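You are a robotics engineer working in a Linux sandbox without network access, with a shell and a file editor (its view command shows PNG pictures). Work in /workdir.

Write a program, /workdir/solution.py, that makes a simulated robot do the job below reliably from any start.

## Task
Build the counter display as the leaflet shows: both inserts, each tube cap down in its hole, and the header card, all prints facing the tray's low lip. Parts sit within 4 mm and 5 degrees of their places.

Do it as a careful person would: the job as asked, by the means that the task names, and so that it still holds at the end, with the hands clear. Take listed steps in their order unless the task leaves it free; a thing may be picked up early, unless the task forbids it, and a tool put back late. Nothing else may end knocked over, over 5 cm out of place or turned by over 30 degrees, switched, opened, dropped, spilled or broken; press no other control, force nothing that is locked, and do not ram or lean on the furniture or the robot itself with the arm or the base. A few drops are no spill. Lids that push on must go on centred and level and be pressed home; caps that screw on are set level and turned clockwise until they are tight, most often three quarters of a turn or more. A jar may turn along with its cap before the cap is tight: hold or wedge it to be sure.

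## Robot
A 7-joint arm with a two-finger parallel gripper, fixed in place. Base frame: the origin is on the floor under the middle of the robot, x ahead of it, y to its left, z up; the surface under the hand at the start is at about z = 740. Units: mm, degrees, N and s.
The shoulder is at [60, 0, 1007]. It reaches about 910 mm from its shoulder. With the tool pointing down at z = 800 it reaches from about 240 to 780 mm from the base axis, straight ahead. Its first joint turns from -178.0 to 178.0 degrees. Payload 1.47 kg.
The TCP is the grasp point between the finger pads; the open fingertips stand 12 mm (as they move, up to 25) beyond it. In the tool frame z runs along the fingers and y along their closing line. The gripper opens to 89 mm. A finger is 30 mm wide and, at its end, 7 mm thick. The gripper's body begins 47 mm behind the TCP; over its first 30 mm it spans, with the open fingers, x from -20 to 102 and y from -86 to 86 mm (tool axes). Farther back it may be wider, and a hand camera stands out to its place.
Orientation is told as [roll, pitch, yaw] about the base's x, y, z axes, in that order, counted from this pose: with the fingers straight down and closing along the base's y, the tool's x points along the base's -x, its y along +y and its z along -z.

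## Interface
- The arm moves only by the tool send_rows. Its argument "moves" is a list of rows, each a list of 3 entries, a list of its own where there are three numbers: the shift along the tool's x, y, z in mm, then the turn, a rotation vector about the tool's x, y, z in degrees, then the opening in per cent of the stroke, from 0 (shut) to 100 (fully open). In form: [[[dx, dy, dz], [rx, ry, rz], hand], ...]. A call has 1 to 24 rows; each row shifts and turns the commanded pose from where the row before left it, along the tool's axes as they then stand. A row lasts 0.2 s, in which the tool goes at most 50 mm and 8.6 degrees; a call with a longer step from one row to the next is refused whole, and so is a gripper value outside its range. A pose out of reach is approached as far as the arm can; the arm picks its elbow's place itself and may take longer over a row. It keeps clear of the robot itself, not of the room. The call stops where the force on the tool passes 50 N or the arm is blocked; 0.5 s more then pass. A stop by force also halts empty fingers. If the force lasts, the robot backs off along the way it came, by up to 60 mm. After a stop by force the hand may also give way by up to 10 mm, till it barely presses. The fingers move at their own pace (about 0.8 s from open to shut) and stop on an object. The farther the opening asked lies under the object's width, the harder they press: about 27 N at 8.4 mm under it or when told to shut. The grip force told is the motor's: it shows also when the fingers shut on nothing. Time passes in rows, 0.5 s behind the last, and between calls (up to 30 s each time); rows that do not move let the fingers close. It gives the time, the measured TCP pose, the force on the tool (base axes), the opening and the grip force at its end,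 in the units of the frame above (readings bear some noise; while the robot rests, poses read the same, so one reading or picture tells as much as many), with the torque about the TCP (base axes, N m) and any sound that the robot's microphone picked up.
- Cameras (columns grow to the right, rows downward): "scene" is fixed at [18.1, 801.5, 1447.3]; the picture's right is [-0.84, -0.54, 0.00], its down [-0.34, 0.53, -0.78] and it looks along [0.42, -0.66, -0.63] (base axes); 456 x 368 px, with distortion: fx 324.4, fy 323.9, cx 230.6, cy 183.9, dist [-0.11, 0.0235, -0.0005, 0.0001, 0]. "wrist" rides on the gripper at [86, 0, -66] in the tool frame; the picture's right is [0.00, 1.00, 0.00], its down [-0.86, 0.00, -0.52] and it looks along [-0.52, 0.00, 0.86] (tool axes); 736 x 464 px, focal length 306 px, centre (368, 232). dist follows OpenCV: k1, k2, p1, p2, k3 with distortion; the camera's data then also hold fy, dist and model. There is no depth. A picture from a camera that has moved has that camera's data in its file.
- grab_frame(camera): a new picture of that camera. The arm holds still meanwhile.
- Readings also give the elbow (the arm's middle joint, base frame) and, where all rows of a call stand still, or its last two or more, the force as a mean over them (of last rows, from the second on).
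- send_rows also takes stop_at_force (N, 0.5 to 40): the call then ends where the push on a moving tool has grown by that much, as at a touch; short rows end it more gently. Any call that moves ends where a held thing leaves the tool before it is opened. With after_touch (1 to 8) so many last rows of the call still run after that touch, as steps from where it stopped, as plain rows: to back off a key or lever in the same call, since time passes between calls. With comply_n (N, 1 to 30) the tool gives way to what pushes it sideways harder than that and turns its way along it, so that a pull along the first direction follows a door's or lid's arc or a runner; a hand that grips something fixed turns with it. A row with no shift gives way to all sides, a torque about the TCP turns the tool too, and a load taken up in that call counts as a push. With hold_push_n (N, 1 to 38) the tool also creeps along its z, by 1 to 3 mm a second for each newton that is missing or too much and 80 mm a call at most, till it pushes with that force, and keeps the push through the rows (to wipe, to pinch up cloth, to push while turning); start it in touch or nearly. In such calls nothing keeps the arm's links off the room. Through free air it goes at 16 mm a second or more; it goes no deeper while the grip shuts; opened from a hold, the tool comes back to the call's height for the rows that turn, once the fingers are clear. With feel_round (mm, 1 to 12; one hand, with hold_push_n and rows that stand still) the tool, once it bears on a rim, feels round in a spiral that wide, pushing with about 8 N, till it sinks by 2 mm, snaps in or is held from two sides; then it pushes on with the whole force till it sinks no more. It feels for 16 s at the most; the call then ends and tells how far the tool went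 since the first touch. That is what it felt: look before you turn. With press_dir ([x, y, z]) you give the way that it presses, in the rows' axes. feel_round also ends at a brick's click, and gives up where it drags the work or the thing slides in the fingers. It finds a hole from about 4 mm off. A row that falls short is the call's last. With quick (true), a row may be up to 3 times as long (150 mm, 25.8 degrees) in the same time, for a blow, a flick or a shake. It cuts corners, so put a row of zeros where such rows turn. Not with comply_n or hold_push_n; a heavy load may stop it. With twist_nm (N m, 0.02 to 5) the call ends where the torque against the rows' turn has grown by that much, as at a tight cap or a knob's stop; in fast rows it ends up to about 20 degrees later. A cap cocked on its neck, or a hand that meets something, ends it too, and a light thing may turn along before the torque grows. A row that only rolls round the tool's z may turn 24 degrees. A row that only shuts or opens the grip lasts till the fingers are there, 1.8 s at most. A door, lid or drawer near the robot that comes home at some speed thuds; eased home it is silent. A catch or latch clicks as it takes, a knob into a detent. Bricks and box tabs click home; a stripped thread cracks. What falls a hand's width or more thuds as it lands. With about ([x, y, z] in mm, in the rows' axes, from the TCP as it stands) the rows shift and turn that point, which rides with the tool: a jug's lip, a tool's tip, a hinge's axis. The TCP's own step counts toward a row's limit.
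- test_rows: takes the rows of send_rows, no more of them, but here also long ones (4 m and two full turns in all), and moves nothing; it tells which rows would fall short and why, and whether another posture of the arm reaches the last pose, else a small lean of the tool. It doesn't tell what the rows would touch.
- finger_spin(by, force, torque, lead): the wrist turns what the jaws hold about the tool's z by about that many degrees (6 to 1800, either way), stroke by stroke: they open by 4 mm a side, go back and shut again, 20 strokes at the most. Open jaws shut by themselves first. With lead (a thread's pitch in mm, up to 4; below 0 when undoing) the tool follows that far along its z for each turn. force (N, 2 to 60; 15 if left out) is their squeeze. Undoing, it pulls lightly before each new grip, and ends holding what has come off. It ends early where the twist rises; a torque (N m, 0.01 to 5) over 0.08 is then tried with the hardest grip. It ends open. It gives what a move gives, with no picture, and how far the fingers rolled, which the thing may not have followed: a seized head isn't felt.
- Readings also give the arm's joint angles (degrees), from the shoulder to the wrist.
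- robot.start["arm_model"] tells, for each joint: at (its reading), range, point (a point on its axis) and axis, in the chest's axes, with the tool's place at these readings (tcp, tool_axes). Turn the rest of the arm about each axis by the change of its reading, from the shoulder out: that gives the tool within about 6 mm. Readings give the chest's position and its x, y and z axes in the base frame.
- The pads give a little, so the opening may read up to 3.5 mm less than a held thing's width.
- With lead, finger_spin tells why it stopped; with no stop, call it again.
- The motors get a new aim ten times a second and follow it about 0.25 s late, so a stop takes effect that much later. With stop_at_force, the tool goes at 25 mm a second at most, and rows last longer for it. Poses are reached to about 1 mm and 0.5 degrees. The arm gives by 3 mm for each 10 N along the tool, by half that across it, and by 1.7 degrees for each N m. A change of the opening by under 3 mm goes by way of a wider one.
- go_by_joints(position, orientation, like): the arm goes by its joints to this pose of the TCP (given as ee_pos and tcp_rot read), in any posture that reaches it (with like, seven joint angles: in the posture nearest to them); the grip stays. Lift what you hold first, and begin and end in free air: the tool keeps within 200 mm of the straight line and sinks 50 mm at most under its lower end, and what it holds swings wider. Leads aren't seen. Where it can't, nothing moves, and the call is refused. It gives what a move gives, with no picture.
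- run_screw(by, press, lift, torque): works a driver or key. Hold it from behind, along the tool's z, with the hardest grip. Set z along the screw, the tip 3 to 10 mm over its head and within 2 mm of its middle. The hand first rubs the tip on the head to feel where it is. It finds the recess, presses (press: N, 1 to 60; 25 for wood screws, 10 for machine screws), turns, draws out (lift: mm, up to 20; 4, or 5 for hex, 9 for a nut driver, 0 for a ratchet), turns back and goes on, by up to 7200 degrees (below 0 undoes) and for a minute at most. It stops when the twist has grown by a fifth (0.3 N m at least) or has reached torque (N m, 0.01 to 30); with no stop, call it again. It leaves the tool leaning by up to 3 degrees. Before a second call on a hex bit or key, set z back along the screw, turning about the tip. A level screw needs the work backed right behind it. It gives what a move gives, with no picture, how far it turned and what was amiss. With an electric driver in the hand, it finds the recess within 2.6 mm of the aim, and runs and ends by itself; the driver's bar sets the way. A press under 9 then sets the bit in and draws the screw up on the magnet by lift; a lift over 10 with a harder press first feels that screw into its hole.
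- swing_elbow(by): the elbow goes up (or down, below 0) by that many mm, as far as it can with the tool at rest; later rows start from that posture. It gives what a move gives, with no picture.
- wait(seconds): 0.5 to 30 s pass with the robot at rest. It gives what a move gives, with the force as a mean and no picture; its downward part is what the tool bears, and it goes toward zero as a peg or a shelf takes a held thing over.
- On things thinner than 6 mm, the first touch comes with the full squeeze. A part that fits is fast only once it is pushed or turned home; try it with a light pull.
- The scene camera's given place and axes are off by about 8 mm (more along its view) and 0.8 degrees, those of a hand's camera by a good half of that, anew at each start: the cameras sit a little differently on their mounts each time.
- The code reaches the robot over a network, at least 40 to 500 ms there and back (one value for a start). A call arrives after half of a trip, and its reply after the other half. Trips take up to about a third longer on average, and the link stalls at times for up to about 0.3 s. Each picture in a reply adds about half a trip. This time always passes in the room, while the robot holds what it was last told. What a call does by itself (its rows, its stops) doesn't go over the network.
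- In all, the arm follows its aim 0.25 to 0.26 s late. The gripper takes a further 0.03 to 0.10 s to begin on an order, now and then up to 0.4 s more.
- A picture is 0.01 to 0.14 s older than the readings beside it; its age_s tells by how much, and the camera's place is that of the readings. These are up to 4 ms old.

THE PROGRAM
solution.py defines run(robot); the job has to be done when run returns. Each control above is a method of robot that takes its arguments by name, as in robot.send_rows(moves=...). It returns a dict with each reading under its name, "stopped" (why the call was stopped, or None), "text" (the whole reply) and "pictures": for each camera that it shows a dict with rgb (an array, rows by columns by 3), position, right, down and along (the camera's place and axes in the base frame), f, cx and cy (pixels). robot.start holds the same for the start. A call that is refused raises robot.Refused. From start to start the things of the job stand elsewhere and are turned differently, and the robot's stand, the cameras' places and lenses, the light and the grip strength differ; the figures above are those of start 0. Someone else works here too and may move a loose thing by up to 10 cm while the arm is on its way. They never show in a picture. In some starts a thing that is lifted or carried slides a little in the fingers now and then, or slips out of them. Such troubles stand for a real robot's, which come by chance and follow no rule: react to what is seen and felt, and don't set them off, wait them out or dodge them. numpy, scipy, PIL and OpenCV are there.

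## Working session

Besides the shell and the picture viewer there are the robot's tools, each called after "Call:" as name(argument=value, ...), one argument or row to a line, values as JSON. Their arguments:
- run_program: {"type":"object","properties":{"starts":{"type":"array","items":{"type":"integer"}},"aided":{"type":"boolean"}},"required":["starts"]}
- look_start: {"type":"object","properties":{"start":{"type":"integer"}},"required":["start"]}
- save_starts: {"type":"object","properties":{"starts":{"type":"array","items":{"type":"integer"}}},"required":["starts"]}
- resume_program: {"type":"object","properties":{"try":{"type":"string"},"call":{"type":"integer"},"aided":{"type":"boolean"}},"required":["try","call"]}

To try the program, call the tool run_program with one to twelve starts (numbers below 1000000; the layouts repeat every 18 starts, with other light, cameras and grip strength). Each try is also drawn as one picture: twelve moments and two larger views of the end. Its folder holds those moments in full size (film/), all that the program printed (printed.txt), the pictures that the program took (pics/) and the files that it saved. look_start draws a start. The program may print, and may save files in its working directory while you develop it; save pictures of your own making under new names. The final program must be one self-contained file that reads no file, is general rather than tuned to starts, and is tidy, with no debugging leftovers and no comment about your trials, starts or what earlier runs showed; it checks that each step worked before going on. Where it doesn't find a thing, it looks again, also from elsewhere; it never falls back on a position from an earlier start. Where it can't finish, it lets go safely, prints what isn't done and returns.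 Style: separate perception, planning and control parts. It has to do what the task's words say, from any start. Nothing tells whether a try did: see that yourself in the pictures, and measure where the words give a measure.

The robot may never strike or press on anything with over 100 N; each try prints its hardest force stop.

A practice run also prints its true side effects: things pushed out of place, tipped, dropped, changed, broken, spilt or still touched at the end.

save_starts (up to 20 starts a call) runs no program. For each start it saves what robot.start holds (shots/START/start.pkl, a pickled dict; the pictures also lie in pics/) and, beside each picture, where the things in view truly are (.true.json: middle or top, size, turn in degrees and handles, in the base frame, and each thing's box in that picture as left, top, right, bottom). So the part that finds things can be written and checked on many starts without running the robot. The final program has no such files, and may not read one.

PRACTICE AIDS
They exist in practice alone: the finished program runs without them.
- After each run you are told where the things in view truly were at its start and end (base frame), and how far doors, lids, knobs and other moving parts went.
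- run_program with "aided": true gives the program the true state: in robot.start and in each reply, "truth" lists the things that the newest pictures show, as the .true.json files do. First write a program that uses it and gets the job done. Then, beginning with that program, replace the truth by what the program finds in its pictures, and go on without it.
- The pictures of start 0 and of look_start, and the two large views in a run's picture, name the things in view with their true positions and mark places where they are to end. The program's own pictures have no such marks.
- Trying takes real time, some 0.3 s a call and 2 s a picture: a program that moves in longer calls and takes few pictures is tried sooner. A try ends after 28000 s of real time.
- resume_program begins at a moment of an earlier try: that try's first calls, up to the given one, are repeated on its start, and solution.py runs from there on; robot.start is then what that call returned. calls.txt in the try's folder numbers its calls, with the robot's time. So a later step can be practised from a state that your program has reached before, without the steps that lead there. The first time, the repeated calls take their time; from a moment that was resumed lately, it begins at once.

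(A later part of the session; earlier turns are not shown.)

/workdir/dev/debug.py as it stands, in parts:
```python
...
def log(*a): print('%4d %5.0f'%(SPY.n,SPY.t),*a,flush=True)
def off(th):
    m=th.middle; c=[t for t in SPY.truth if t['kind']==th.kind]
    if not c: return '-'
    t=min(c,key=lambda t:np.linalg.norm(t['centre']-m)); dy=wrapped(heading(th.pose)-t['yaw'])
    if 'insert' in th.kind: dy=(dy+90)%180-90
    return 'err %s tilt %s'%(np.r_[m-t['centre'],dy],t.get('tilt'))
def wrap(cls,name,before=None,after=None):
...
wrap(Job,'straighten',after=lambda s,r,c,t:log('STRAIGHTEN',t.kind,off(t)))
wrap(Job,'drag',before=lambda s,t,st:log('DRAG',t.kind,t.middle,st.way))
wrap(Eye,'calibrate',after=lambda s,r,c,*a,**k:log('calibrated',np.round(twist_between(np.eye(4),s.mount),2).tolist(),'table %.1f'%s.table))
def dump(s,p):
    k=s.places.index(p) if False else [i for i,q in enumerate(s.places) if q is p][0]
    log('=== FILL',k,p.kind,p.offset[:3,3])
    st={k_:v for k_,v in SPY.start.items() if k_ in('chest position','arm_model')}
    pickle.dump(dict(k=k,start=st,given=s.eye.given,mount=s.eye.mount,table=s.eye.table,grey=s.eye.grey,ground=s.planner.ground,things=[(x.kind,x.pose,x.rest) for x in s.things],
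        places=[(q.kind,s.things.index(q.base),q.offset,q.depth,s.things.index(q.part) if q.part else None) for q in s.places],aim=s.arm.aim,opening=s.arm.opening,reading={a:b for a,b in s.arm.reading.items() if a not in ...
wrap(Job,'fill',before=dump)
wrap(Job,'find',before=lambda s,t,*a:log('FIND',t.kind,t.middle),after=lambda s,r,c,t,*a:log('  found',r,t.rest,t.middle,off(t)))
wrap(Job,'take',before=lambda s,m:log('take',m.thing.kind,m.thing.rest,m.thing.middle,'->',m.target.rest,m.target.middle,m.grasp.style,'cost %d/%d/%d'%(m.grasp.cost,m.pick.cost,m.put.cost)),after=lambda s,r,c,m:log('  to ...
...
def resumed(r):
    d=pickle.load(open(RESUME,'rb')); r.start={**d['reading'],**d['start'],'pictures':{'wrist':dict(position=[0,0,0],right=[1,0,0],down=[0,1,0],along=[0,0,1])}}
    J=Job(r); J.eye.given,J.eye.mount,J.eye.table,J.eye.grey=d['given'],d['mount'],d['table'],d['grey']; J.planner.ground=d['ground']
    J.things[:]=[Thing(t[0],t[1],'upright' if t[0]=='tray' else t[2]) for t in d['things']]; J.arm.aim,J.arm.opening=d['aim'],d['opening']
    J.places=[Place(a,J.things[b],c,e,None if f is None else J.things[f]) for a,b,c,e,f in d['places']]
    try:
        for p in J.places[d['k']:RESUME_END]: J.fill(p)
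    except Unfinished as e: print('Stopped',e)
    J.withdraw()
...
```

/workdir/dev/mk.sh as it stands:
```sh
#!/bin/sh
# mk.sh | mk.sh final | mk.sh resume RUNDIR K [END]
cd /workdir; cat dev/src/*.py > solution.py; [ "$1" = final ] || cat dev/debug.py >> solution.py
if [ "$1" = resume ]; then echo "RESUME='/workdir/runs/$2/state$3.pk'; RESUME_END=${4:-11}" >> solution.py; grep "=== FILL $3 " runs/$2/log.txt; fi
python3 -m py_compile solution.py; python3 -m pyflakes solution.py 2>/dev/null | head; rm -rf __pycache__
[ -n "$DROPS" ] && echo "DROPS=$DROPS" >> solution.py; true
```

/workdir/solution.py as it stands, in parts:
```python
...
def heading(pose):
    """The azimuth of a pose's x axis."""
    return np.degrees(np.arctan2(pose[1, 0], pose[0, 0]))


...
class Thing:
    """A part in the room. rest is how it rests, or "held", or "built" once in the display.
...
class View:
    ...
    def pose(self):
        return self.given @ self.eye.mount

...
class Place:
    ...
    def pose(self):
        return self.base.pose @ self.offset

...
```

```bash
cd /workdir; cat dev/src/h_job.py
```

```text
# ======================================================================================
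# The job
# ======================================================================================

ATTEMPTS, SQUEEZE, SLIDE = 24, 10.0, 12.0
CRIMP_TAPER = 0.25
ENTRY_OFFSETS = ((0, 0), (0, 0), (1, 0), (-1, 0), (0, 1), (0, -1))
SLOT_OFFSETS = [(0, across) for across in (0, 0.6, -0.6, 0, 1.2, -1.2, 1.8, -1.8)]


class Job(Scout):
    """Leads through the steps."""

    def __init__(self, robot):
        super().__init__(robot)
        self.places, self.jostled = [], set()
        self.gap = 0.0

    def build(self):
        self.persist("find all parts", self.take_stock)
        self.persist("feel the table", self.touch_table)
        self.persist("measure the tray", self.calibrate)
        self.places = display_places(self.planner, self.the("tray"), {kind: self.the(kind) for kind in INSERT_HEIGHTS})
        self.persist("make room for the display", self.make_room)
        for place in self.places:
            self.fill(place)

    def fill(self, place):
        self.persist(f"place the {place.kind}", lambda: self.advance(place))
        place.done = True

    def undone(self):
        return [place.kind for place in self.places if not place.done] or ["everything"]

    def withdraw(self):
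        """Sets down what is still held, and lifts the hand clear."""
        arm = self.arm
        try:
            self.persist("set the part down", self.put_away)
        except Unfinished:
            arm.probe(raised(arm.pose, self.eye.table - arm.pose[2, 3]))
            arm.grip(arm.width + 20)
        arm.probe(raised(arm.pose, max(20, self.eye.table + SURVEY_HEIGHT - arm.pose[2, 3])), step=15, force=10)

    def put_away(self):
        if self.move is not None:
            self.aim([])
            self.set_down()
        return True

    def persist(self, purpose, step):
        """Repeats a step till it tells that its purpose is met, and backs out of any trouble on the way."""
        trouble = None
        for _ in range(ATTEMPTS):
            try:
                if trouble is not None:
                    self.back_out(trouble)
                    trouble = None
                if step():
                    return
            except Trouble as latest:
                trouble = latest
        raise Unfinished(f"could not {purpose}" + (f": {trouble}" if trouble else ""))

    def back_out(self, trouble):
        """Lifts the hand clear and notes what has left it. Frees it if things have to be sought, as after a bump."""
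        arm = self.arm
        arm.rest()
        dropped = self.move is not None and not self.holds()
        if dropped:
            arm.grip(self.move.grasp.release)
            thing, thing.pose, self.move = self.move.thing, arm.pose @ self.move.grasp.hold, None
            self.jostled |= self.tubes_near(arm.pose[:3, 3], 110)
            if thing.kind == "card" and np.linalg.norm((thing.pose - self.places[-1].pose)[:2, 3]) < 25:
                self.places[-1].part, thing.pose, thing.rest = thing, self.places[-1].pose, "built"
            else:
                self.miss(thing, arm.pose)
        if arm.pose[2, 3] < self.eye.table + 200:
            arm.probe(raised(arm.pose, 50))
        bumped = isinstance(trouble, Bump) and not dropped and self.planner.ground is not None
        if (bumped or self.missed) and self.move is not None and self.move.thing.kind != "card":
            self.put_away()
        if bumped and self.move is None:
            self.survey(0)

    def miss(self, thing, near):
        """Notes that a thing has got away near a pose, and has to be sought on the table."""
        thing.rest = thing.rest if thing.is_fallen_card else next(iter(thing.shape.rests))
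        thing.pose = frame((*near[:2, 3], self.eye.table), heading(thing.pose)) @ thing.shape.rests[thing.rest].pose
        self.missed.add(thing)

    def tubes_near(self, point, distance):
        return {part for part in self.display() if part.is_tube and np.linalg.norm((part.middle - point)[:2]) < distance}

    # ---------------------------------------------------------------- choosing moves

    def make_room(self):
        """Lays a tube aside that could not be taken any more once the display has grown. Tells if there is none."""
        self.find_missed()
        if self.move is None:
            display = finished_display(self.planner, self.the("tray"))
            moves = (self.planner.clearing_move(thing, display) for thing in self.things if thing.is_tube)
            move = next(filter(None, moves), None)
            if move is None:
                return True
            self.take(move)
        self.aim([(0, self.move.target)])
        self.set_down()
        return False

    def advance(self, place):
        """Makes the next move of a part toward its place, or to where it can get another grasp. Tells if it is there."""
        self.find_missed()
        if self.move is None and self.adopt(place):
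            return self.confirm(place)
        if self.move is None and place.kind == "card":
            self.tidy(self.the("card"))
        if self.move is None:
            self.take(self.choose(place))
        target = self.move.target
        goals = sorted(place.goals(), key=lambda goal: apart(goal[1].pose, target.pose)[1])
        self.aim(goals if target.rest == "built" else [(0, target)])
        if self.move.target.rest == "built":
            self.seat(place)
            return self.confirm(place)
        self.set_down()
        return False

    def adopt(self, place):
        """Tells whether a place has its part; an insert may have dropped into it."""
        for insert in (thing for thing in self.things if thing.kind == place.kind and thing.kind in INSERT_HEIGHTS):
            if any(np.less(apart(goal.pose, insert.pose), (5, 6)).all() for _, goal in place.goals()):
                place.part, insert.pose, insert.rest = insert, place.pose, "built"
        return place.part is not None

    def choose(self, place):
        """The next move of the handiest part for a place."""
        parts = [thing for thing in self.things if thing.kind == place.kind and thing.rest != "built"]
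        parts.sort(key=lambda thing: np.linalg.norm(thing.middle - self.arm.pose[:3, 3]) + 1000 * (thing.rest == "lying"))
        goals = [] if place.kind == "card" and self.jostled else place.goals()
        moves = (self.planner.next_move(part, goals) for part in parts if part not in self.lost)
        move = next(filter(None, moves), None)
        if move is not None:
            return move
        lost = {part for part in parts if 0 < self.lost[part] < len(SEARCH_TURNS)}
        if lost:
            self.missed |= lost
            raise Trouble("it is lost")
        for part in (part for part in parts if part not in self.lost):
            station = self.planner.freeing(part, place.pose)
            if station is not None:
                self.drag(part, station)
                raise Trouble("there is no room to take it")
        raise Unfinished(f"there is no {place.kind} that can be found and taken")

    def drag(self, thing, station):
        arm = self.arm
        arm.grip(station.opening)
        self.travel(station.before)
        self.miss(thing, shifted(station.pose, station.way))
        arm.probe(raised(station.pose, -8), force=3)
        arm.drag(station.way, station.turn)

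    def tidy(self, card):
        """Straightens the tubes that dropped parts may have hit, before the card is in the way and once it no longer lies on them."""
        touched = self.tubes_near(card.middle, 150) if card.is_fallen_card else set()
        self.jostled |= touched
        while self.jostled and not touched:
            self.straighten(self.jostled.pop())

    def straighten(self, tube):
        """Turns a built tube back in its hole by pinching its crimp."""
        arm, station = self.arm, self.planner.pinching(tube)
        if station is not None:
            arm.grip(CRIMP_WIDTH + 6)
            self.travel(station.before)
            self.expect_display(self.look())
            station = self.planner.pinching(tube)
        if station is not None and not arm.probe(raised(station.pose, 2)):
            arm.settle(station.pose)
            arm.grip(0)
            arm.grip(22)
        arm.glide(raised(arm.aim, 30))

    def aim(self, targets):
        """Sends the held thing to the first of some targets that can be reached, or else back onto the table."""
        move = self.planner.redirected(self.move, itertools.chain(targets, self.planner.resting_places(self.move)))
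        if move is None:
            raise Unfinished(f"there is no place for the {self.move.thing.kind}")
        self.move = move

    # ---------------------------------------------------------------- taking and setting down

    def take(self, move):
        """Picks a thing up, after a last look at it."""
        arm, thing, grasp = self.arm, move.thing, move.grasp
        arm.grip(grasp.opening)
        self.travel(move.pick.before)
        self.expect(self.look(), thing)
        pose = thing.pose @ inverse(move.origin.pose) @ grasp.pose
        if apart(pose, grasp.pose)[0] > 8:
            raise Trouble(f"the {thing.kind} has shifted")
        arm.settle(shifted(pose, 0.7 * (arm.aim - grasp.pose)[:3, 3]))
        if not arm.probe(raised(pose, 2)):
            arm.settle(pose)
            arm.grip(0 if grasp.style == "anyhow" else grasp.width - SQUEEZE)
        as_planned = grasp.style == "anyhow" or thing.is_fallen_card or abs(arm.width - grasp.width) < 3.5
        if not as_planned or arm.opening > grasp.width or not self.holds():
            arm.grip(grasp.opening)
            self.missed.add(thing)
            raise Trouble(f"the fingers missed the {thing.kind}")
        self.move, move.origin, thing.rest = move, thing.at(thing.pose), "held"
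        self.missed.discard(thing)
        self.gap = arm.width
        if thing.kind == "card" and move.origin.rest == "upright":
            self.measure_hold(self.look(), GRIPPED)
        arm.glide(shifted(pose, move.pick.way))
        if thing.kind in INSERT_HEIGHTS:
            self.measure_hold(self.look())

    def holds(self):
        """Whether something is between the fingers."""
        return self.arm.width > self.arm.opening + 1.5

    def measure_hold(self, view, freedom=None):
        """Corrects by a view how the thing sits in the fingers. Tells whether the view shows it there.

        A view hardly shows how far a tube has slid down, but the fingers then close on a thinner part.
        """
        thing, grasp = self.move.thing, self.move.grasp
        if not self.holds():
            raise Trouble(f"the {thing.kind} has left the fingers")
        dangling = thing.is_tube and grasp.style == "top"
        if dangling:
            grasp.hold, self.gap = grasp.hold @ frame((self.arm.width - self.gap) / CRIMP_TAPER * UP), self.arm.width
            thing.pose = self.arm.pose @ grasp.hold
        if freedom is None:
            freedom = HANGING if thing.kind == "card" else DANGLING if dangling else BETWEEN_PADS
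        pinch = self.arm.pose @ frame((0, 0, fingertip(grasp.width) - 5))
        if grasp.style == "top":
            pinch[:3, :3] = thing.pose[:3, :3]
        fit = self.eye.best_fit(view, thing, freedom, [np.zeros(6)], pivot=pinch)
        if fit.share < 0.7:
            shifts = np.linspace(-60, 60, 9) if thing.kind in INSERT_HEIGHTS else (-10, 0, 10)
            starts = [(x, 0, 0, 0, tilt, 0) for x in shifts for tilt in np.linspace(-24, 24, 7)]
            starts += [(*(-slide * grasp.hold[:3, 2]), 0, tilt, 0) for slide in (12, 24, 36, 48) for tilt in (-12, 0, 12)
                       if grasp.style != "top"]
            other = self.eye.best_fit(view, thing, freedom, starts, pivot=pinch)
            fit = other if other.share > fit.share + 0.1 else fit
        if fit.share > thing.shape.sure:
            thing.pose, grasp.hold = fit.thing.pose, inverse(self.arm.pose) @ fit.thing.pose
        return fit.share > thing.shape.sure

    def tool_pose(self, target):
        """The tool pose that puts the held thing at a target; it must be near the one for which the way was planned."""
        pose = target.pose @ inverse(self.move.grasp.hold)
        distance, angle = apart(target.pose, self.move.target.pose)
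        sway = apart(self.move.put.pose @ self.move.grasp.hold, self.move.target.pose)[1]
        if distance > 8 or angle + sway > 4:
            raise Trouble(f"the way of the {target.kind} has changed")
        return pose

    def set_down(self):
        """Lowers the held thing till it touches the table. One that is to stand is measured first."""
        arm, move = self.arm, self.move
        self.travel(move.put.before)
        measured = move.target.rest == "upright" and self.measure_hold(self.look())
        pose = self.tool_pose(move.target) if measured else move.put.pose
        arm.settle(raised(pose, max(12, arm.pose[2, 3] - pose[2, 3])))
        felt = not arm.probe(raised(pose, 10)) and arm.probe(raised(pose, -10), step=2.5, force=3)
        if not self.holds():
            raise Trouble(f"the {move.thing.kind} has left the fingers")
        if not felt and (measured or (move.thing.kind == "card" and move.target.rest == "upright")):
            raise self.blocked(move.target)
        self.let_go(move.target, move.put.way)
        if not felt or move.target.rest == "askew":
            self.miss(move.thing, pose)

    def let_go(self, target, way):
        thing = self.move.thing
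        self.arm.grip(self.move.grasp.release)
        thing.pose, thing.rest, self.move = target.pose, target.rest, None
        self.arm.glide(shifted(self.arm.aim, way))

    # ---------------------------------------------------------------- seating

    def seat(self, place):
        """Lowers the held part into its place, and tries again beside it where it meets the rim.

        If it never goes in, the tray may have been moved in a way that the held part hides, and has to be sought.
        """
        arm, move, is_card = self.arm, self.move, place.kind == "card"
        enter = {"tall insert": self.enter_well, "low insert": self.enter_tipped,
                 "card": self.enter_slot}.get(place.kind, self.enter_hole)
        hover = shifted(move.put.pose, move.put.way - 7 * place.pose[:3, 1] * is_card)
        self.travel(move.put.before)
        for across in SLOT_OFFSETS if is_card else ENTRY_OFFSETS:
            if apart(arm.aim, hover)[0] > 3:
                arm.glide(raised(arm.aim, hover[2, 3] - arm.aim[2, 3]))
                arm.settle(hover)
            view = self.look()
            if not self.measure_hold(view) and not is_card:
                break
            self.expect_display(view)
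            target = min((goal for _, goal in place.goals()), key=lambda goal: apart(goal.pose, move.target.pose)[1])
            if enter(place, shifted(self.tool_pose(target), place.pose[:3, :2] @ across)):
                place.part = move.thing
                self.let_go(place.goals()[0][1], move.put.way)
                return
            if move.thing.is_tube:
                self.feel_hang(place)
        else:
            self.missed.add(self.the("tray"))
        self.aim([])
        raise Trouble("it does not go in")

    def feel_hang(self, place):
        """Learns how low the held tube hangs in the fingers from where it has met the rim or the floor."""
        grasp = self.move.grasp
        part = self.arm.pose @ grasp.hold
        lowest = placed(part, self.move.thing.shape.corners)[:, 2].min()
        error = min(place.pose[2, 3] + np.array([0, place.depth]) - lowest, key=abs)
        if abs(error) < 10:
            grasp.hold = inverse(self.arm.pose) @ raised(part, error)

    def dips(self, entry, within, mark=None):
        """Leads the tool down to a pose at which the held part, or a mark on it, is just over a rim, and then just past it.

        Tells whether nothing was in the way.
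        """
        arm = self.arm
        arm.settle(raised(entry, max(6, arm.pose[2, 3] - entry[2, 3])))
        if arm.probe(entry):
            return False
        free = arm.pinpoint(entry, entry @ self.move.grasp.hold if mark is None else mark, within)
        arm.settle(raised(arm.aim, -4.5))
        return arm.rest() - free < 2.4

    def bottoms(self, pose, early=3.0, late=3.0):
        """Pushes down. Tells whether the tool comes to rest at a pose, or at most so much earlier or later."""
        return 4 < self.arm.probe(raised(pose, -late - 4), step=3, force=3) < 4 + late + early

    def enter_well(self, place, pose):
        """The tall insert goes down a little ahead of its place, clear of the wall behind it, and then back."""
        ahead = shifted(pose, -4 * place.pose[:3, 1])
        if not self.dips(raised(ahead, place.depth + 2), (0.4, 1)) or self.arm.probe(raised(ahead, 4)) > 4:
            return False
        self.arm.settle(raised(pose, 4))
        return self.bottoms(pose)

    def enter_tipped(self, place, pose):
        """The low insert goes down as far as the fingers allow, and nudges the tall one home to get room at the lip."""
        arm, back = self.arm, place.pose[:3, 1]
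        parting = self.planner.parting(self.move.thing, pose, self.move.grasp)
        if parting is None:
            return False
        ahead, home, loose = (shifted(parting.pose, distance * back) for distance in (-1.5, 3.1, 2.3))
        arm.settle(shifted(ahead, parting.way), parting.before)
        if arm.probe(ahead) > 2:
            return False
        arm.settle(home)
        arm.pinpoint(loose, loose @ self.move.grasp.hold, (0.4, 0.5))
        return True

    def enter_hole(self, place, pose):
        """A tube goes straight down."""
        return self.dips(raised(pose, place.depth + 2), (0.4, 0.4)) and self.bottoms(pose, SLIDE)

    def enter_slot(self, place, pose):
        """The card goes in with the lower corner on the camera's side first, and is set level in the slot."""
        arm, hold = self.arm, self.move.grasp.hold
        corner = pose @ leading_corner(hold)
        along = corner[:3, 0]
        start = (0, 0, place.depth + 1.5) - 4 * along
        if not self.dips(shifted(tipped(pose, hold, CARD_TIP), start), (1, 0.2), shifted(corner, start)):
            return False
        arm.settle(shifted(arm.aim, 5 * along))
        if arm.probe(raised(arm.aim, -12), step=3):
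            return False
        arm.settle(raised(pose, place.depth - 12))
        return self.bottoms(pose, place.depth - 16, 6)

    def confirm(self, place):
        """Tells whether a part that was let go sits in its place. One that does not has to be sought."""
        part = place.part
        seated = part.kind != "low insert" or self.press_home(part)
        view = self.look()
        self.expect_display(view)
        if part.kind == "card":
            seated = self.refit(view, part, IN_SLOT) or any(self.refit(other, part, IN_SLOT) for other in self.look_around(part.middle))
        else:
            seated &= fills_hole(view, part) if part.is_tube else self.refit(view, part, NESTED)
        if not seated:
            place.part = None
            self.miss(part, place.pose)
        return seated

    def press_home(self, insert):
        """Presses on an insert's top with the fingertips. Tells whether it feels flat on the tray's floor."""
        self.arm.grip(20)
        top = insert.pose[:3, 3] + INSERT_HEIGHTS[insert.kind] * UP
        yaws = sorted(heading(insert.pose) + np.array([0, 180]), key=lambda yaw: abs(wrapped(yaw - heading(self.arm.pose))))
        station = next(filter(None, (self.planner.touch_station(top, yaw, self.arm.opening) for yaw in yaws)), None)
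        if station is None:
            return True
        self.travel(station.before)
        flat = self.bottoms(station.pose)
        self.arm.glide(raised(station.pose, 60))
        return flat


def run(robot):
    job = Job(robot)
    try:
        job.build()
    except Unfinished as reason:
        print(f"Stopped: {reason}. Not done: {', '.join(job.undone())}.")
    job.withdraw()
```

```bash
cd /workdir; cat dev/src/d_stock.py; cat dev/cd5.py; ls runs | tail -30
```

```text
WORK_AREA = ((200, 1050), (-560, 780))
LIKELY, SUPPORTED, FEW_EDGES = 0.62, 0.3, 22
OFF_TABLE = ("askew", "wedged")
PARTS = collections.Counter(["card", "tray", *INSERT_HEIGHTS, *[colour + " tube" for row in TUBE_ROWS.values() for colour in row]])


def area_around(point, radius):
    return [(value - radius, value + radius) for value in point[:2]]


def table_spots(eye, kind, area):
    """The spots at which a kind of thing is sought in an area (x range, y range) of the table."""
    return lattice(*[np.arange(*span, SHAPES[kind].grain) for span in area], [eye.table])


def insert_spots(things, xs, ys):
    """Spots on the tops of the inserts among some things."""
    return [placed(thing.pose, lattice(xs, ys, [INSERT_HEIGHTS[thing.kind]])) for thing in things if thing.kind in INSERT_HEIGHTS]


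def resting_spots(eye, kind, rest, area, others):
    """Where a thing may rest. A tube may also stand on an insert, or be wedged in one of its holes."""
    if rest == "wedged":
        return np.vstack(insert_spots(others, HOLE_XS, [0]))
    perched = rest == "upright" and kind.endswith("tube")
    return np.vstack([table_spots(eye, kind, area), *insert_spots(others if perched else [], range(-90, 91, 5), range(-25, 26, 5))])


def masked(views, things):
    """Copies of some views in which the things are not looked at."""
    copies = [copy.copy(view) for view in views]
    for view, thing in itertools.product(copies, things):
        view.cover(thing)
    return copies


def resting_freedom(thing):
    return ASKEW if thing.rest in OFF_TABLE else LEANING if thing.kind == "card" else ON_TABLE


def first_guesses(thing):
    """The twists from which a thing is fitted: the card may lean either way, and a loose insert's holes look alike."""
    if thing.kind == "card":
        return [(0, 0, 0, lean, 0, 0) for lean in (0, 2, -2)]
    loose_insert = thing.kind in INSERT_HEIGHTS and thing.rest != "built"
    return [(holes * HOLE_PITCH, 0, 0, 0, 0, 0) for holes in ((0, 1, -1) if loose_insert else (0,))]


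def variants(thing):
    """The poses that a thing's colours don't tell apart."""
    if thing.is_fallen_card:
        return [thing, thing.spun(pitch=90)]
    return [thing, thing.spun(yaw=180)] if thing.kind == "tray" else [thing]


def right_way_up(eye, views, card, former):
    """A fallen card turned as its print shows. Where only its back shows, it is taken to have toppled from its former pose."""
    _, brown, _, _, header, _ = card.shape.rests["upright"].patches
    flips = [card.spun(yaw, pitch) for yaw in (0, 180) for pitch in (0, 180)]
    return max(flips, key=lambda flip: eye.likeness(views, [brown, header], flip.pose[None])[0] + 0.05 * flip.pose[:3, 0] @ former[:3, 0])


def brinks_of(eye, views, ground):
    """The table's near edge and its ends, which are sought outward from the area that the things take."""
    (near, right), (_, left), out = ground.min(0)[0], ground.max(0)[0], np.arange(0, 400, 4)
    lines = ((near - out, [right + 150]), ([near + 150], right - out), ([near + 150], left + out))
    return [brink for xs, ys in lines for likeness, brink in eye.search(views, "brink", "upright", lattice(xs, ys, [eye.table]))
            if likeness > LIKELY]


def print_side(views, tube, others):
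    """1 if the views show a tube's dark label on the side that its pose tells, -1 if on the other, 0 if they don't tell."""
    votes = 0
    for view in views:
        side = -unit(view.pose[:3, 3] - tube.middle) @ tube.pose[:3, 1]
        points = placed(tube.pose, tube_face(np.linspace(-8, 8, 9), (41, 32, 83, 90)) * (1, np.sign(side), 1))
        pixels = view.project(points)
        if abs(side) > 0.5 and view.lookup(view.open, pixels).all() and not view.hides(others, points).any():
            label, beyond = view.colours(pixels[:, None]).sum(-1).reshape(-1, 2).T
            contrast = np.median(label / np.maximum(beyond, 1))
            votes += np.sign(side) * (1 if contrast < 0.72 else -1 if contrast > 0.84 else 0)
    return np.sign(votes)


def fills_hole(view, tube):
    """Whether a tube is in the hole in which it should stand. An empty hole is far darker than the insert's top, and no greener."""
    rings = (circle(radius, (0, 0, HOLE_DEPTH)) for radius in (HOLE_RADIUS / 3, HOLE_RADIUS + 6))
    hole, top = (np.median(view.colours(view.project(placed(tube.pose, ring))[:, None])[:, 0], 0) for ring in rings)
    red, green, _ = (hole + 6) / (top + 6)
    return hole.sum() > 0.58 * top.sum() or green > 1.04 * red


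def sightings(eye, views, kind, area, others, rests, count=1):
    """Up to count things of a kind that rest in an area, best first; others are known and not sought.

    It takes views from several sides to find a thing that rests askew, or a tube that is wedged in a hole.
    Such a tube counts as upright.
    """
    others = [other for other in others if other.kind not in ("block", "obstacle")]
    rated = []
    for rest in rests:
        aloft = rest in OFF_TABLE or (rest == "upright" and kind.endswith("tube"))
        clear = masked(views, [other for other in others if not aloft or other.kind in (kind, "leaflet", "card")])
        for likeness, rough in eye.search(clear, kind, rest, resting_spots(eye, kind, rest, area, others), count + 3):
            for variant in variants(rough) if likeness > LIKELY else []:
                fit = eye.fit(clear, variant, resting_freedom(variant), others, (10, 7, 4, 2, 2) if aloft else (7, 4, 2, 2))
                likeness = eye.shows(clear, fit.thing)
                if likeness > LIKELY and fit.count > FEW_EDGES and fit.share * (likeness if rough.is_tube else 1) > SUPPORTED:
                    rated.append((likeness * fit.share * (0.85 if aloft else 1), fit.thing))
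    found = []
    for _, thing in sorted(rated, key=lambda entry: -entry[0]):
        if len(found) < count and all(np.linalg.norm(thing.middle - other.middle) > 22 for other in found + others):
            reversed_tube = thing.is_tube and print_side(views, thing, others) < 0
            found.append(thing.at(thing.pose @ frame(yaw=180 * reversed_tube), "upright" if thing.rest == "wedged" else None))
    return found


def stock_of(eye, views):
    """Finds everything on the table in the first views, and roughly the camera's mount with it."""

    def roughly(kind, seen, count=1, rest="upright"):
        found = eye.search(seen, kind, rest, table_spots(eye, kind, WORK_AREA), count)
        return [thing for likeness, thing in found if likeness > LIKELY]

    clear = masked(views, roughly("leaflet", views) + roughly("card", views))
    large = roughly("tray", clear) + roughly("tall insert", clear, 2)
    tubes = [tube for kind, count in PARTS.items() if "lying" in SHAPES[kind].rests
             for tube in roughly(kind, masked(clear, large), count, "lying")]
    eye.calibrate(clear, tubes, reaches=(12, 9, 6, 4, 2))
    things = roughly("leaflet", views) + roughly("tin", views)
    for kind, count in PARTS.items():
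        things += sightings(eye, views, kind, WORK_AREA, things, [next(iter(SHAPES[kind].rests))], count)
    return things + [block_of(thing) for thing in things if thing.kind == "card"]
__name__='x'
exec(open('/workdir/dev/cd1.py').read())
import os
run=sys.argv[1]; ims=[]
for i in map(int,sys.argv[2:]):
    F=dropshots(run,i); v0=shot(F[0]); eye=v0.eye; st=pickle.load(open(f'/workdir/runs/{run}_start{i}/state10.pk','rb'))
    over=[shot(f'/workdir/runs/{run}_start{i}/p{k:03d}.pkl',eye) for k in range(7)]
    t0=time.time(); brinks=brinks_of(eye,over,st['ground'])
    print(i,'brinks',[(b.pose[:2,3].round().tolist(),round(heading(b.pose),1)) for b in brinks],'%.1fs'%(time.time()-t0))
    views=[shot(f,eye) for f in F[-11:-7]]; T=[t for f in F for t in pickle.load(open(f,'rb'))['truth'] if t['kind']=='card'][-1]
    things=[t for t in views[0].things if t.kind!='card']; cache=f'/tmp/card_{run}_{i}.pk'
    if not os.path.exists(cache):
        found=sightings(eye,masked(views,brinks),'card',area_around(v0.held.middle,190),things,['askew'])
        pickle.dump(right_way_up(eye,views,found[0],v0.held.pose).pose,open(cache,'wb'))
    c=Thing('card',pickle.load(open(cache,'rb')),'askew')
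    print('   err',c.middle-T['centre'],'yaw %.0f'%wrapped(heading(c.pose)-T['yaw']),'tilt %.0f/%d'%(np.degrees(np.arccos(c.pose[2,2])),T['tilt']))
    things.append(c); P=Planner(Kinematics((60,0,1007)),eye,things); P.ground,P.brinks=st['ground'],brinks
    tray=[t for t in things if t.kind=='tray'][0]; place=Place('card',tray,frame((0,SLOT_MIDDLE,TRAY_FLOOR)),34)
    trail=[placed(c.pose,part_balls(c)[:,:3])]
    for step in range(9):
        near=any(t.is_tube and np.linalg.norm((t.middle-c.middle)[:2])<150 for t in things)
        t0=time.time(); m=P.next_move(c,[] if near else place.goals()); t1=time.time()
        if m:
            print('   MOVE near',near,'->',m.target.rest,m.target.middle.round(),'cost %d/%d/%d'%(m.grasp.cost,m.pick.cost,m.put.cost),'tool z',m.grasp.pose[:3,2],'hold',leading_corner(m.grasp.hold)[:3,3].round(),'%.1fs'%(t1-t0),flush=True)
            if m.target.rest=='built': break
            c.pose=frame((*m.target.middle[:2],eye.table+1.4),heading(m.target.pose))@c.shape.rests['askew'].pose
        else:
            s=P.freeing(c,place.pose)
            if s is None: print('   STUCK %.1fs'%(time.time()-t1),flush=True); break
            print('   drag near',near,'at',(s.pose[:3,3]-c.middle).round(),'way',s.way.round(),'turn %.0f j7 %.0f'%(s.turn,s.before[6]),'%.1fs %.1fs'%(t1-t0,time.time()-t1),flush=True)
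            p=s.pose[:3,3]; q=frame(p+s.way,s.turn)@frame(-p)@c.pose; mid=placed(q,c.shape.middle[None])[0]
            c.pose=frame((*mid[:2],eye.table+1.4),np.degrees(np.arctan2(q[1,2],q[0,2]))-90)@c.shape.rests['askew'].pose
        trail.append(placed(c.pose,np.r_[np.linspace((-94,0,0),(-94,0,200),20),np.linspace((94,0,0),(94,0,200),20),np.linspace((-94,0,200),(94,0,200),60),np.linspace((-94,0,0),(94,0,0),12)]))
    trail+=[placed(b.pose,lattice(range(-1200,1200,15),[0],[0])) for b in brinks]
    cv2.imwrite(f'/tmp/cd5_{i}.png',topdown([t for t in things if t.kind not in('card','obstacle')],str(i),0.33,trail))
038_start94
038_start95
038_start96
038_start97
038_start98
038_start99
039_start0
039_start1
039_start10
039_start11
039_start2
039_start3
039_start4
039_start5
039_start6
039_start7
039_start8
039_start9
040_start101
040_start102
040_start103
040_start104
040_start105
040_start106
040_start107
040_start108
040_start109
040_start110
040_start111
040_start112
```

```bash
cd /workdir; python3 - <<'E'
p='dev/debug.py'; s=open(p).read()
s=s.replace("ground=s.planner.ground,things=","ground=s.planner.ground,brinks=[b.pose for b in s.planner.brinks],things=")
s=s.replace("J.planner.ground=d['ground']\n","J.planner.ground=d['ground']; J.planner.brinks=[Thing('brink',b) for b in d.get('brinks',[])]\n")
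s=s.replace("wrap(Job,'drag',before=lambda s,t,st:log('DRAG',t.kind,t.middle,st.way))",
"wrap(Job,'drag',before=lambda s,t,st:log('DRAG',t.kind,t.middle,'hd %.0f'%heading(t.pose),'at',st.pose[:3,3],'way',st.way,'turn %.0f'%st.turn),after=lambda s,r,c,t,st:log('  dragged',s.arm.pose[:3,3],s.arm.reading['wrist_force'],s.arm.reading['stopped']))")
s=s.replace("log('  found',r,t.rest,t.middle,off(t))","log('  found',r,t.rest,t.middle,'hd %.0f'%heading(t.pose),off(t))")
s=s.replace("wrap(Job,'fill',before=dump)","wrap(Job,'fill',before=dump)\nwrap(Job,'calibrate',after=lambda s,r,c:log('BRINKS',[(b.pose[:2,3].round().tolist(),round(heading(b.pose),1)) for b in s.planner.brinks]))")
open(p,'w').write(s)
E
dev/mk.sh; echo "CARDDROP=[4,7,10,9,16,5,9,12,19,6,8,14]" >> solution.py; cat dev/lg.sh; grep -h "fell" runs/039_start{0,1,2,3,4,5,6,7,8,9,10,11}/log.txt | cut -c1-200
```

```text
#!/bin/sh
# usage: lg.sh RUN [grep-pattern]
if [ -d /workdir/runs/$1 ]; then L=/workdir/runs/$1; else L=$(ls -d /workdir/runs/$1*); fi
for d in $L; do echo "## $d"; cut -c1-${W:-150} $d/log.txt | grep -v '^  File\|^    [a-z~]' | grep -E "${2:-.}"; done
 582   887   fell [([530.0, -67.0, 772.0], -134.0, 78)] block [ 625.  -161.8  757.5] tray [526.2 144.9 759.5]
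 545   835   fell [([663.0, -63.0, 761.0], -133.0, 79)] block [ 778.4 -183.3  757.4] tray [490.4  57.7 759.4]
 646  1177   fell [([636.0, -101.0, 779.0], 171.0, 68)] block [ 597.1 -249.   757.6] tray [635.7  79.4 759.6]
 558   895   fell [([742.0, 154.0, 799.0], -90.0, 55)] block [756.3 -17.2 757.4] tray [623.7 218.4 759.4]
 642  1053   fell [([555.0, 79.0, 820.0], 1.0, 38)] block [617.7 -45.3 757.6] tray [551.9 207.6 759.6]
 571   827   fell [([611.0, -9.0, 761.0], -47.0, 90)] block [ 496.9 -116.5  757.4] tray [498.7 141.5 759.4]
 794  1413   fell [([636.0, -147.0, 746.0], -127.0, 91)] block [ 467.9 -134.9  757.5] tray [561.8 149.4 759.5]
 503   779   fell [([599.0, -30.0, 808.0], -172.0, 48)] block [ 719.9 -153.4  757.5] tray [526.3  81.6 759.5]
 584   999   fell [([618.0, -35.0, 824.0], 179.0, 34)] block [ 720.5 -153.1  757.6] tray [659.2  84.3 759.6]
 795  1190   fell [([460.0, 28.0, 741.0], -75.0, 90)] block [621.1 -57.7 757.3] tray [566.7 233.3 759.3]
 635  1013   fell [([690.0, 2.0, 772.0], 176.0, 72)] block [ 733.7 -160.2  757.4] tray [614.3 146.9 759.4]
 649   990   fell [([576.0, -173.0, 765.0], -9.0, 90)] block [ 634.  -195.9  757.3] tray [698.4  78.5 759.3]
```

Call:
run_program(
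  starts=[3,4,5],
  aided=true,
)

```text
start 3: the program ran to its end; ended at 1062 s after 638 calls; force stops 0; side effects: none; picture: runs/041_start3/film.png
truly, at the start (base frame, mm): display tray middle [622.0, 218.0, 759.0], turned -79.0 degrees; tall display insert middle [712.0, 468.0, 767.0], turned -69.0 degrees; low display insert middle [572.0, 551.0, 756.0], turned 73.0 degrees; header card middle [753.0, -16.0, 848.0], turned -101.0 degrees; body cream travel tube middle [446.0, 608.0, 748.0], turned -98.0 degrees; body cream travel tube middle [496.0, -30.0, 748.0], turned -84.0 degrees; foot balm travel tube middle [431.0, 430.0, 748.0], turned -105.0 degrees; foot balm travel tube middle [472.0, -212.0, 748.0], turned -100.0 degrees; foot balm travel tube middle [500.0, 48.0, 748.0], turned -103.0 degrees; hand cream travel tube middle [429.0, 507.0, 748.0], turned -76.0 degrees; hand cream travel tube middle [442.0, -111.0, 748.0], turned -72.0 degrees; hand cream travel tube middle [434.0, 312.0, 748.0], turned -61.0 degrees
truly, at the end (base frame, mm): display tray middle [624.0, 218.0, 759.0], turned -78.0 degrees; tall display insert middle [649.0, 224.0, 771.0], turned 102.0 degrees; low display insert middle [595.0, 211.0, 760.0], turned -79.0 degrees; header card middle [694.0, 149.0, 824.0], turned -101.0 degrees; body cream travel tube middle [636.0, 293.0, 830.0], turned -78.0 degrees; body cream travel tube middle [645.0, 247.0, 830.0], turned -79.0 degrees; foot balm travel tube middle [654.0, 202.0, 830.0], turned -80.0 degrees; foot balm travel tube middle [581.0, 281.0, 808.0], turned -79.0 degrees; foot balm travel tube middle [657.0, 156.0, 831.0], turned -85.0 degrees; hand cream travel tube middle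 [590.0, 234.0, 808.0], turned -79.0 degrees; hand cream travel tube middle [599.0, 189.0, 808.0], turned -79.0 degrees; hand cream travel tube middle [609.0, 143.0, 808.0], turned -79.0 degrees
['Stopped: there is no card that can be found and taken. Not done: card.'] troubles 2 finds 2 misfits 0
calls 638 pics 87 sim 1062 real 540 cpu 75  END card [84.6, 23.0, 34.0] rest [6.7, 7.0, 10.0]

start 4: the program ran to its end; ended at 1872 s after 988 calls; force stops 0; side effects: none; picture: runs/041_start4/film.png
truly, at the start (base frame, mm): display tray middle [552.0, 208.0, 759.0], turned 101.0 degrees; tall display insert middle [565.0, 435.0, 767.0], turned -92.0 degrees; low display insert middle [485.0, 445.0, 756.0], turned -91.0 degrees; header card middle [614.0, -45.0, 848.0], turned -85.0 degrees; body cream travel tube middle [353.0, 565.0, 748.0], turned -103.0 degrees; body cream travel tube middle [484.0, -3.0, 748.0], turned -77.0 degrees; foot balm travel tube middle [378.0, 375.0, 748.0], turned -94.0 degrees; foot balm travel tube middle [431.0, -253.0, 748.0], turned -79.0 degrees; foot balm travel tube middle [334.0, 58.0, 748.0], turned -100.0 degrees; hand cream travel tube middle [362.0, 470.0, 748.0], turned -94.0 degrees; hand cream travel tube middle [444.0, -94.0, 748.0], turned -115.0 degrees; hand cream travel tube middle [349.0, 228.0, 748.0], turned -74.0 degrees
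truly, at the end (base frame, mm): display tray middle [552.0, 208.0, 759.0], turned 100.0 degrees; tall display insert middle [527.0, 203.0, 771.0], turned -79.0 degrees; low display insert middle [582.0, 214.0, 760.0], turned -79.0 degrees; header card middle [318.0, -342.0, 741.0], turned 95.0 degrees; body cream travel tube middle [531.0, 180.0, 830.0], turned 101.0 degrees; body cream travel tube middle [540.0, 132.0, 830.0], turned 101.0 degrees; foot balm travel tube middle [514.0, 272.0, 830.0], turned 100.0 degrees; foot balm travel tube middle [594.0, 146.0, 808.0], turned 101.0 degrees; foot balm travel tube middle [521.0, 226.0, 830.0], turned 101.0 degrees; hand cream travel tube middle [569.0, 283.0, 808.0], turned 101.0 degrees; hand cream travel tube middle [577.0, 237.0, 808.0], turned 101.0 degrees; hand cream travel tube middle [586.0, 191.0, 808.0], turned 101.0 degrees
['Stopped: there is no card that can be found and taken. Not done: card.'] troubles 10 finds 11 misfits 0
calls 988 pics 126 sim 1872 real 1004 cpu 271  END card [577.1, 5.0, 90.0] rest [2.3, 1.0, 0.0]

start 5: the program ran to its end; ended at 1502 s after 905 calls; force stops 0; side effects: none; picture: runs/041_start5/film.png
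truly, at the start (base frame, mm): display tray middle [498.0, 141.0, 759.0], turned -28.0 degrees; tall display insert middle [578.0, 474.0, 767.0], turned -84.0 degrees; low display insert middle [476.0, 383.0, 756.0], turned -96.0 degrees; header card middle [494.0, -116.0, 848.0], turned -90.0 degrees; body cream travel tube middle [369.0, 535.0, 748.0], turned -96.0 degrees; body cream travel tube middle [366.0, -88.0, 748.0], turned -85.0 degrees; foot balm travel tube middle [363.0, 383.0, 748.0], turned -87.0 degrees; foot balm travel tube middle [427.0, -285.0, 748.0], turned -108.0 degrees; foot balm travel tube middle [361.0, -9.0, 748.0], turned -95.0 degrees; hand cream travel tube middle [345.0, 464.0, 748.0], turned -104.0 degrees; hand cream travel tube middle [352.0, -198.0, 748.0], turned -92.0 degrees; hand cream travel tube middle [338.0, 295.0, 748.0], turned -110.0 degrees; slotted block middle [497.0, -116.0, 757.0], turned -90.0 degrees
truly, at the end (base frame, mm): display tray middle [500.0, 143.0, 759.0], turned -28.0 degrees; tall display insert middle [512.0, 165.0, 771.0], turned -28.0 degrees; low display insert middle [487.0, 115.0, 760.0], turned 152.0 degrees; header card middle [527.0, 191.0, 844.0], turned -28.0 degrees; body cream travel tube middle [492.0, 175.0, 830.0], turned -28.0 degrees; body cream travel tube middle [451.0, 197.0, 830.0], turned -27.0 degrees; foot balm travel tube middle [576.0, 133.0, 830.0], turned -27.0 degrees; foot balm travel tube middle [425.0, 148.0, 808.0], turned -28.0 degrees; foot balm travel tube middle [534.0, 153.0, 830.0], turned -28.0 degrees; hand cream travel tube middle [549.0, 81.0, 808.0], turned -28.0 degrees; hand cream travel tube middle [507.0, 103.0, 808.0], turned -28.0 degrees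; hand cream travel tube middle [466.0, 127.0, 808.0], turned -28.0 degrees; display leaflet middle [773.0, 399.0, 873.0], turned -86.0 degrees
[] troubles 5 finds 6 misfits 5
calls 905 pics 111 sim 1502 real 873 cpu 244  END card [3.9, 0.0, 2.0] rest [2.0, 1.0, 0.0]
```

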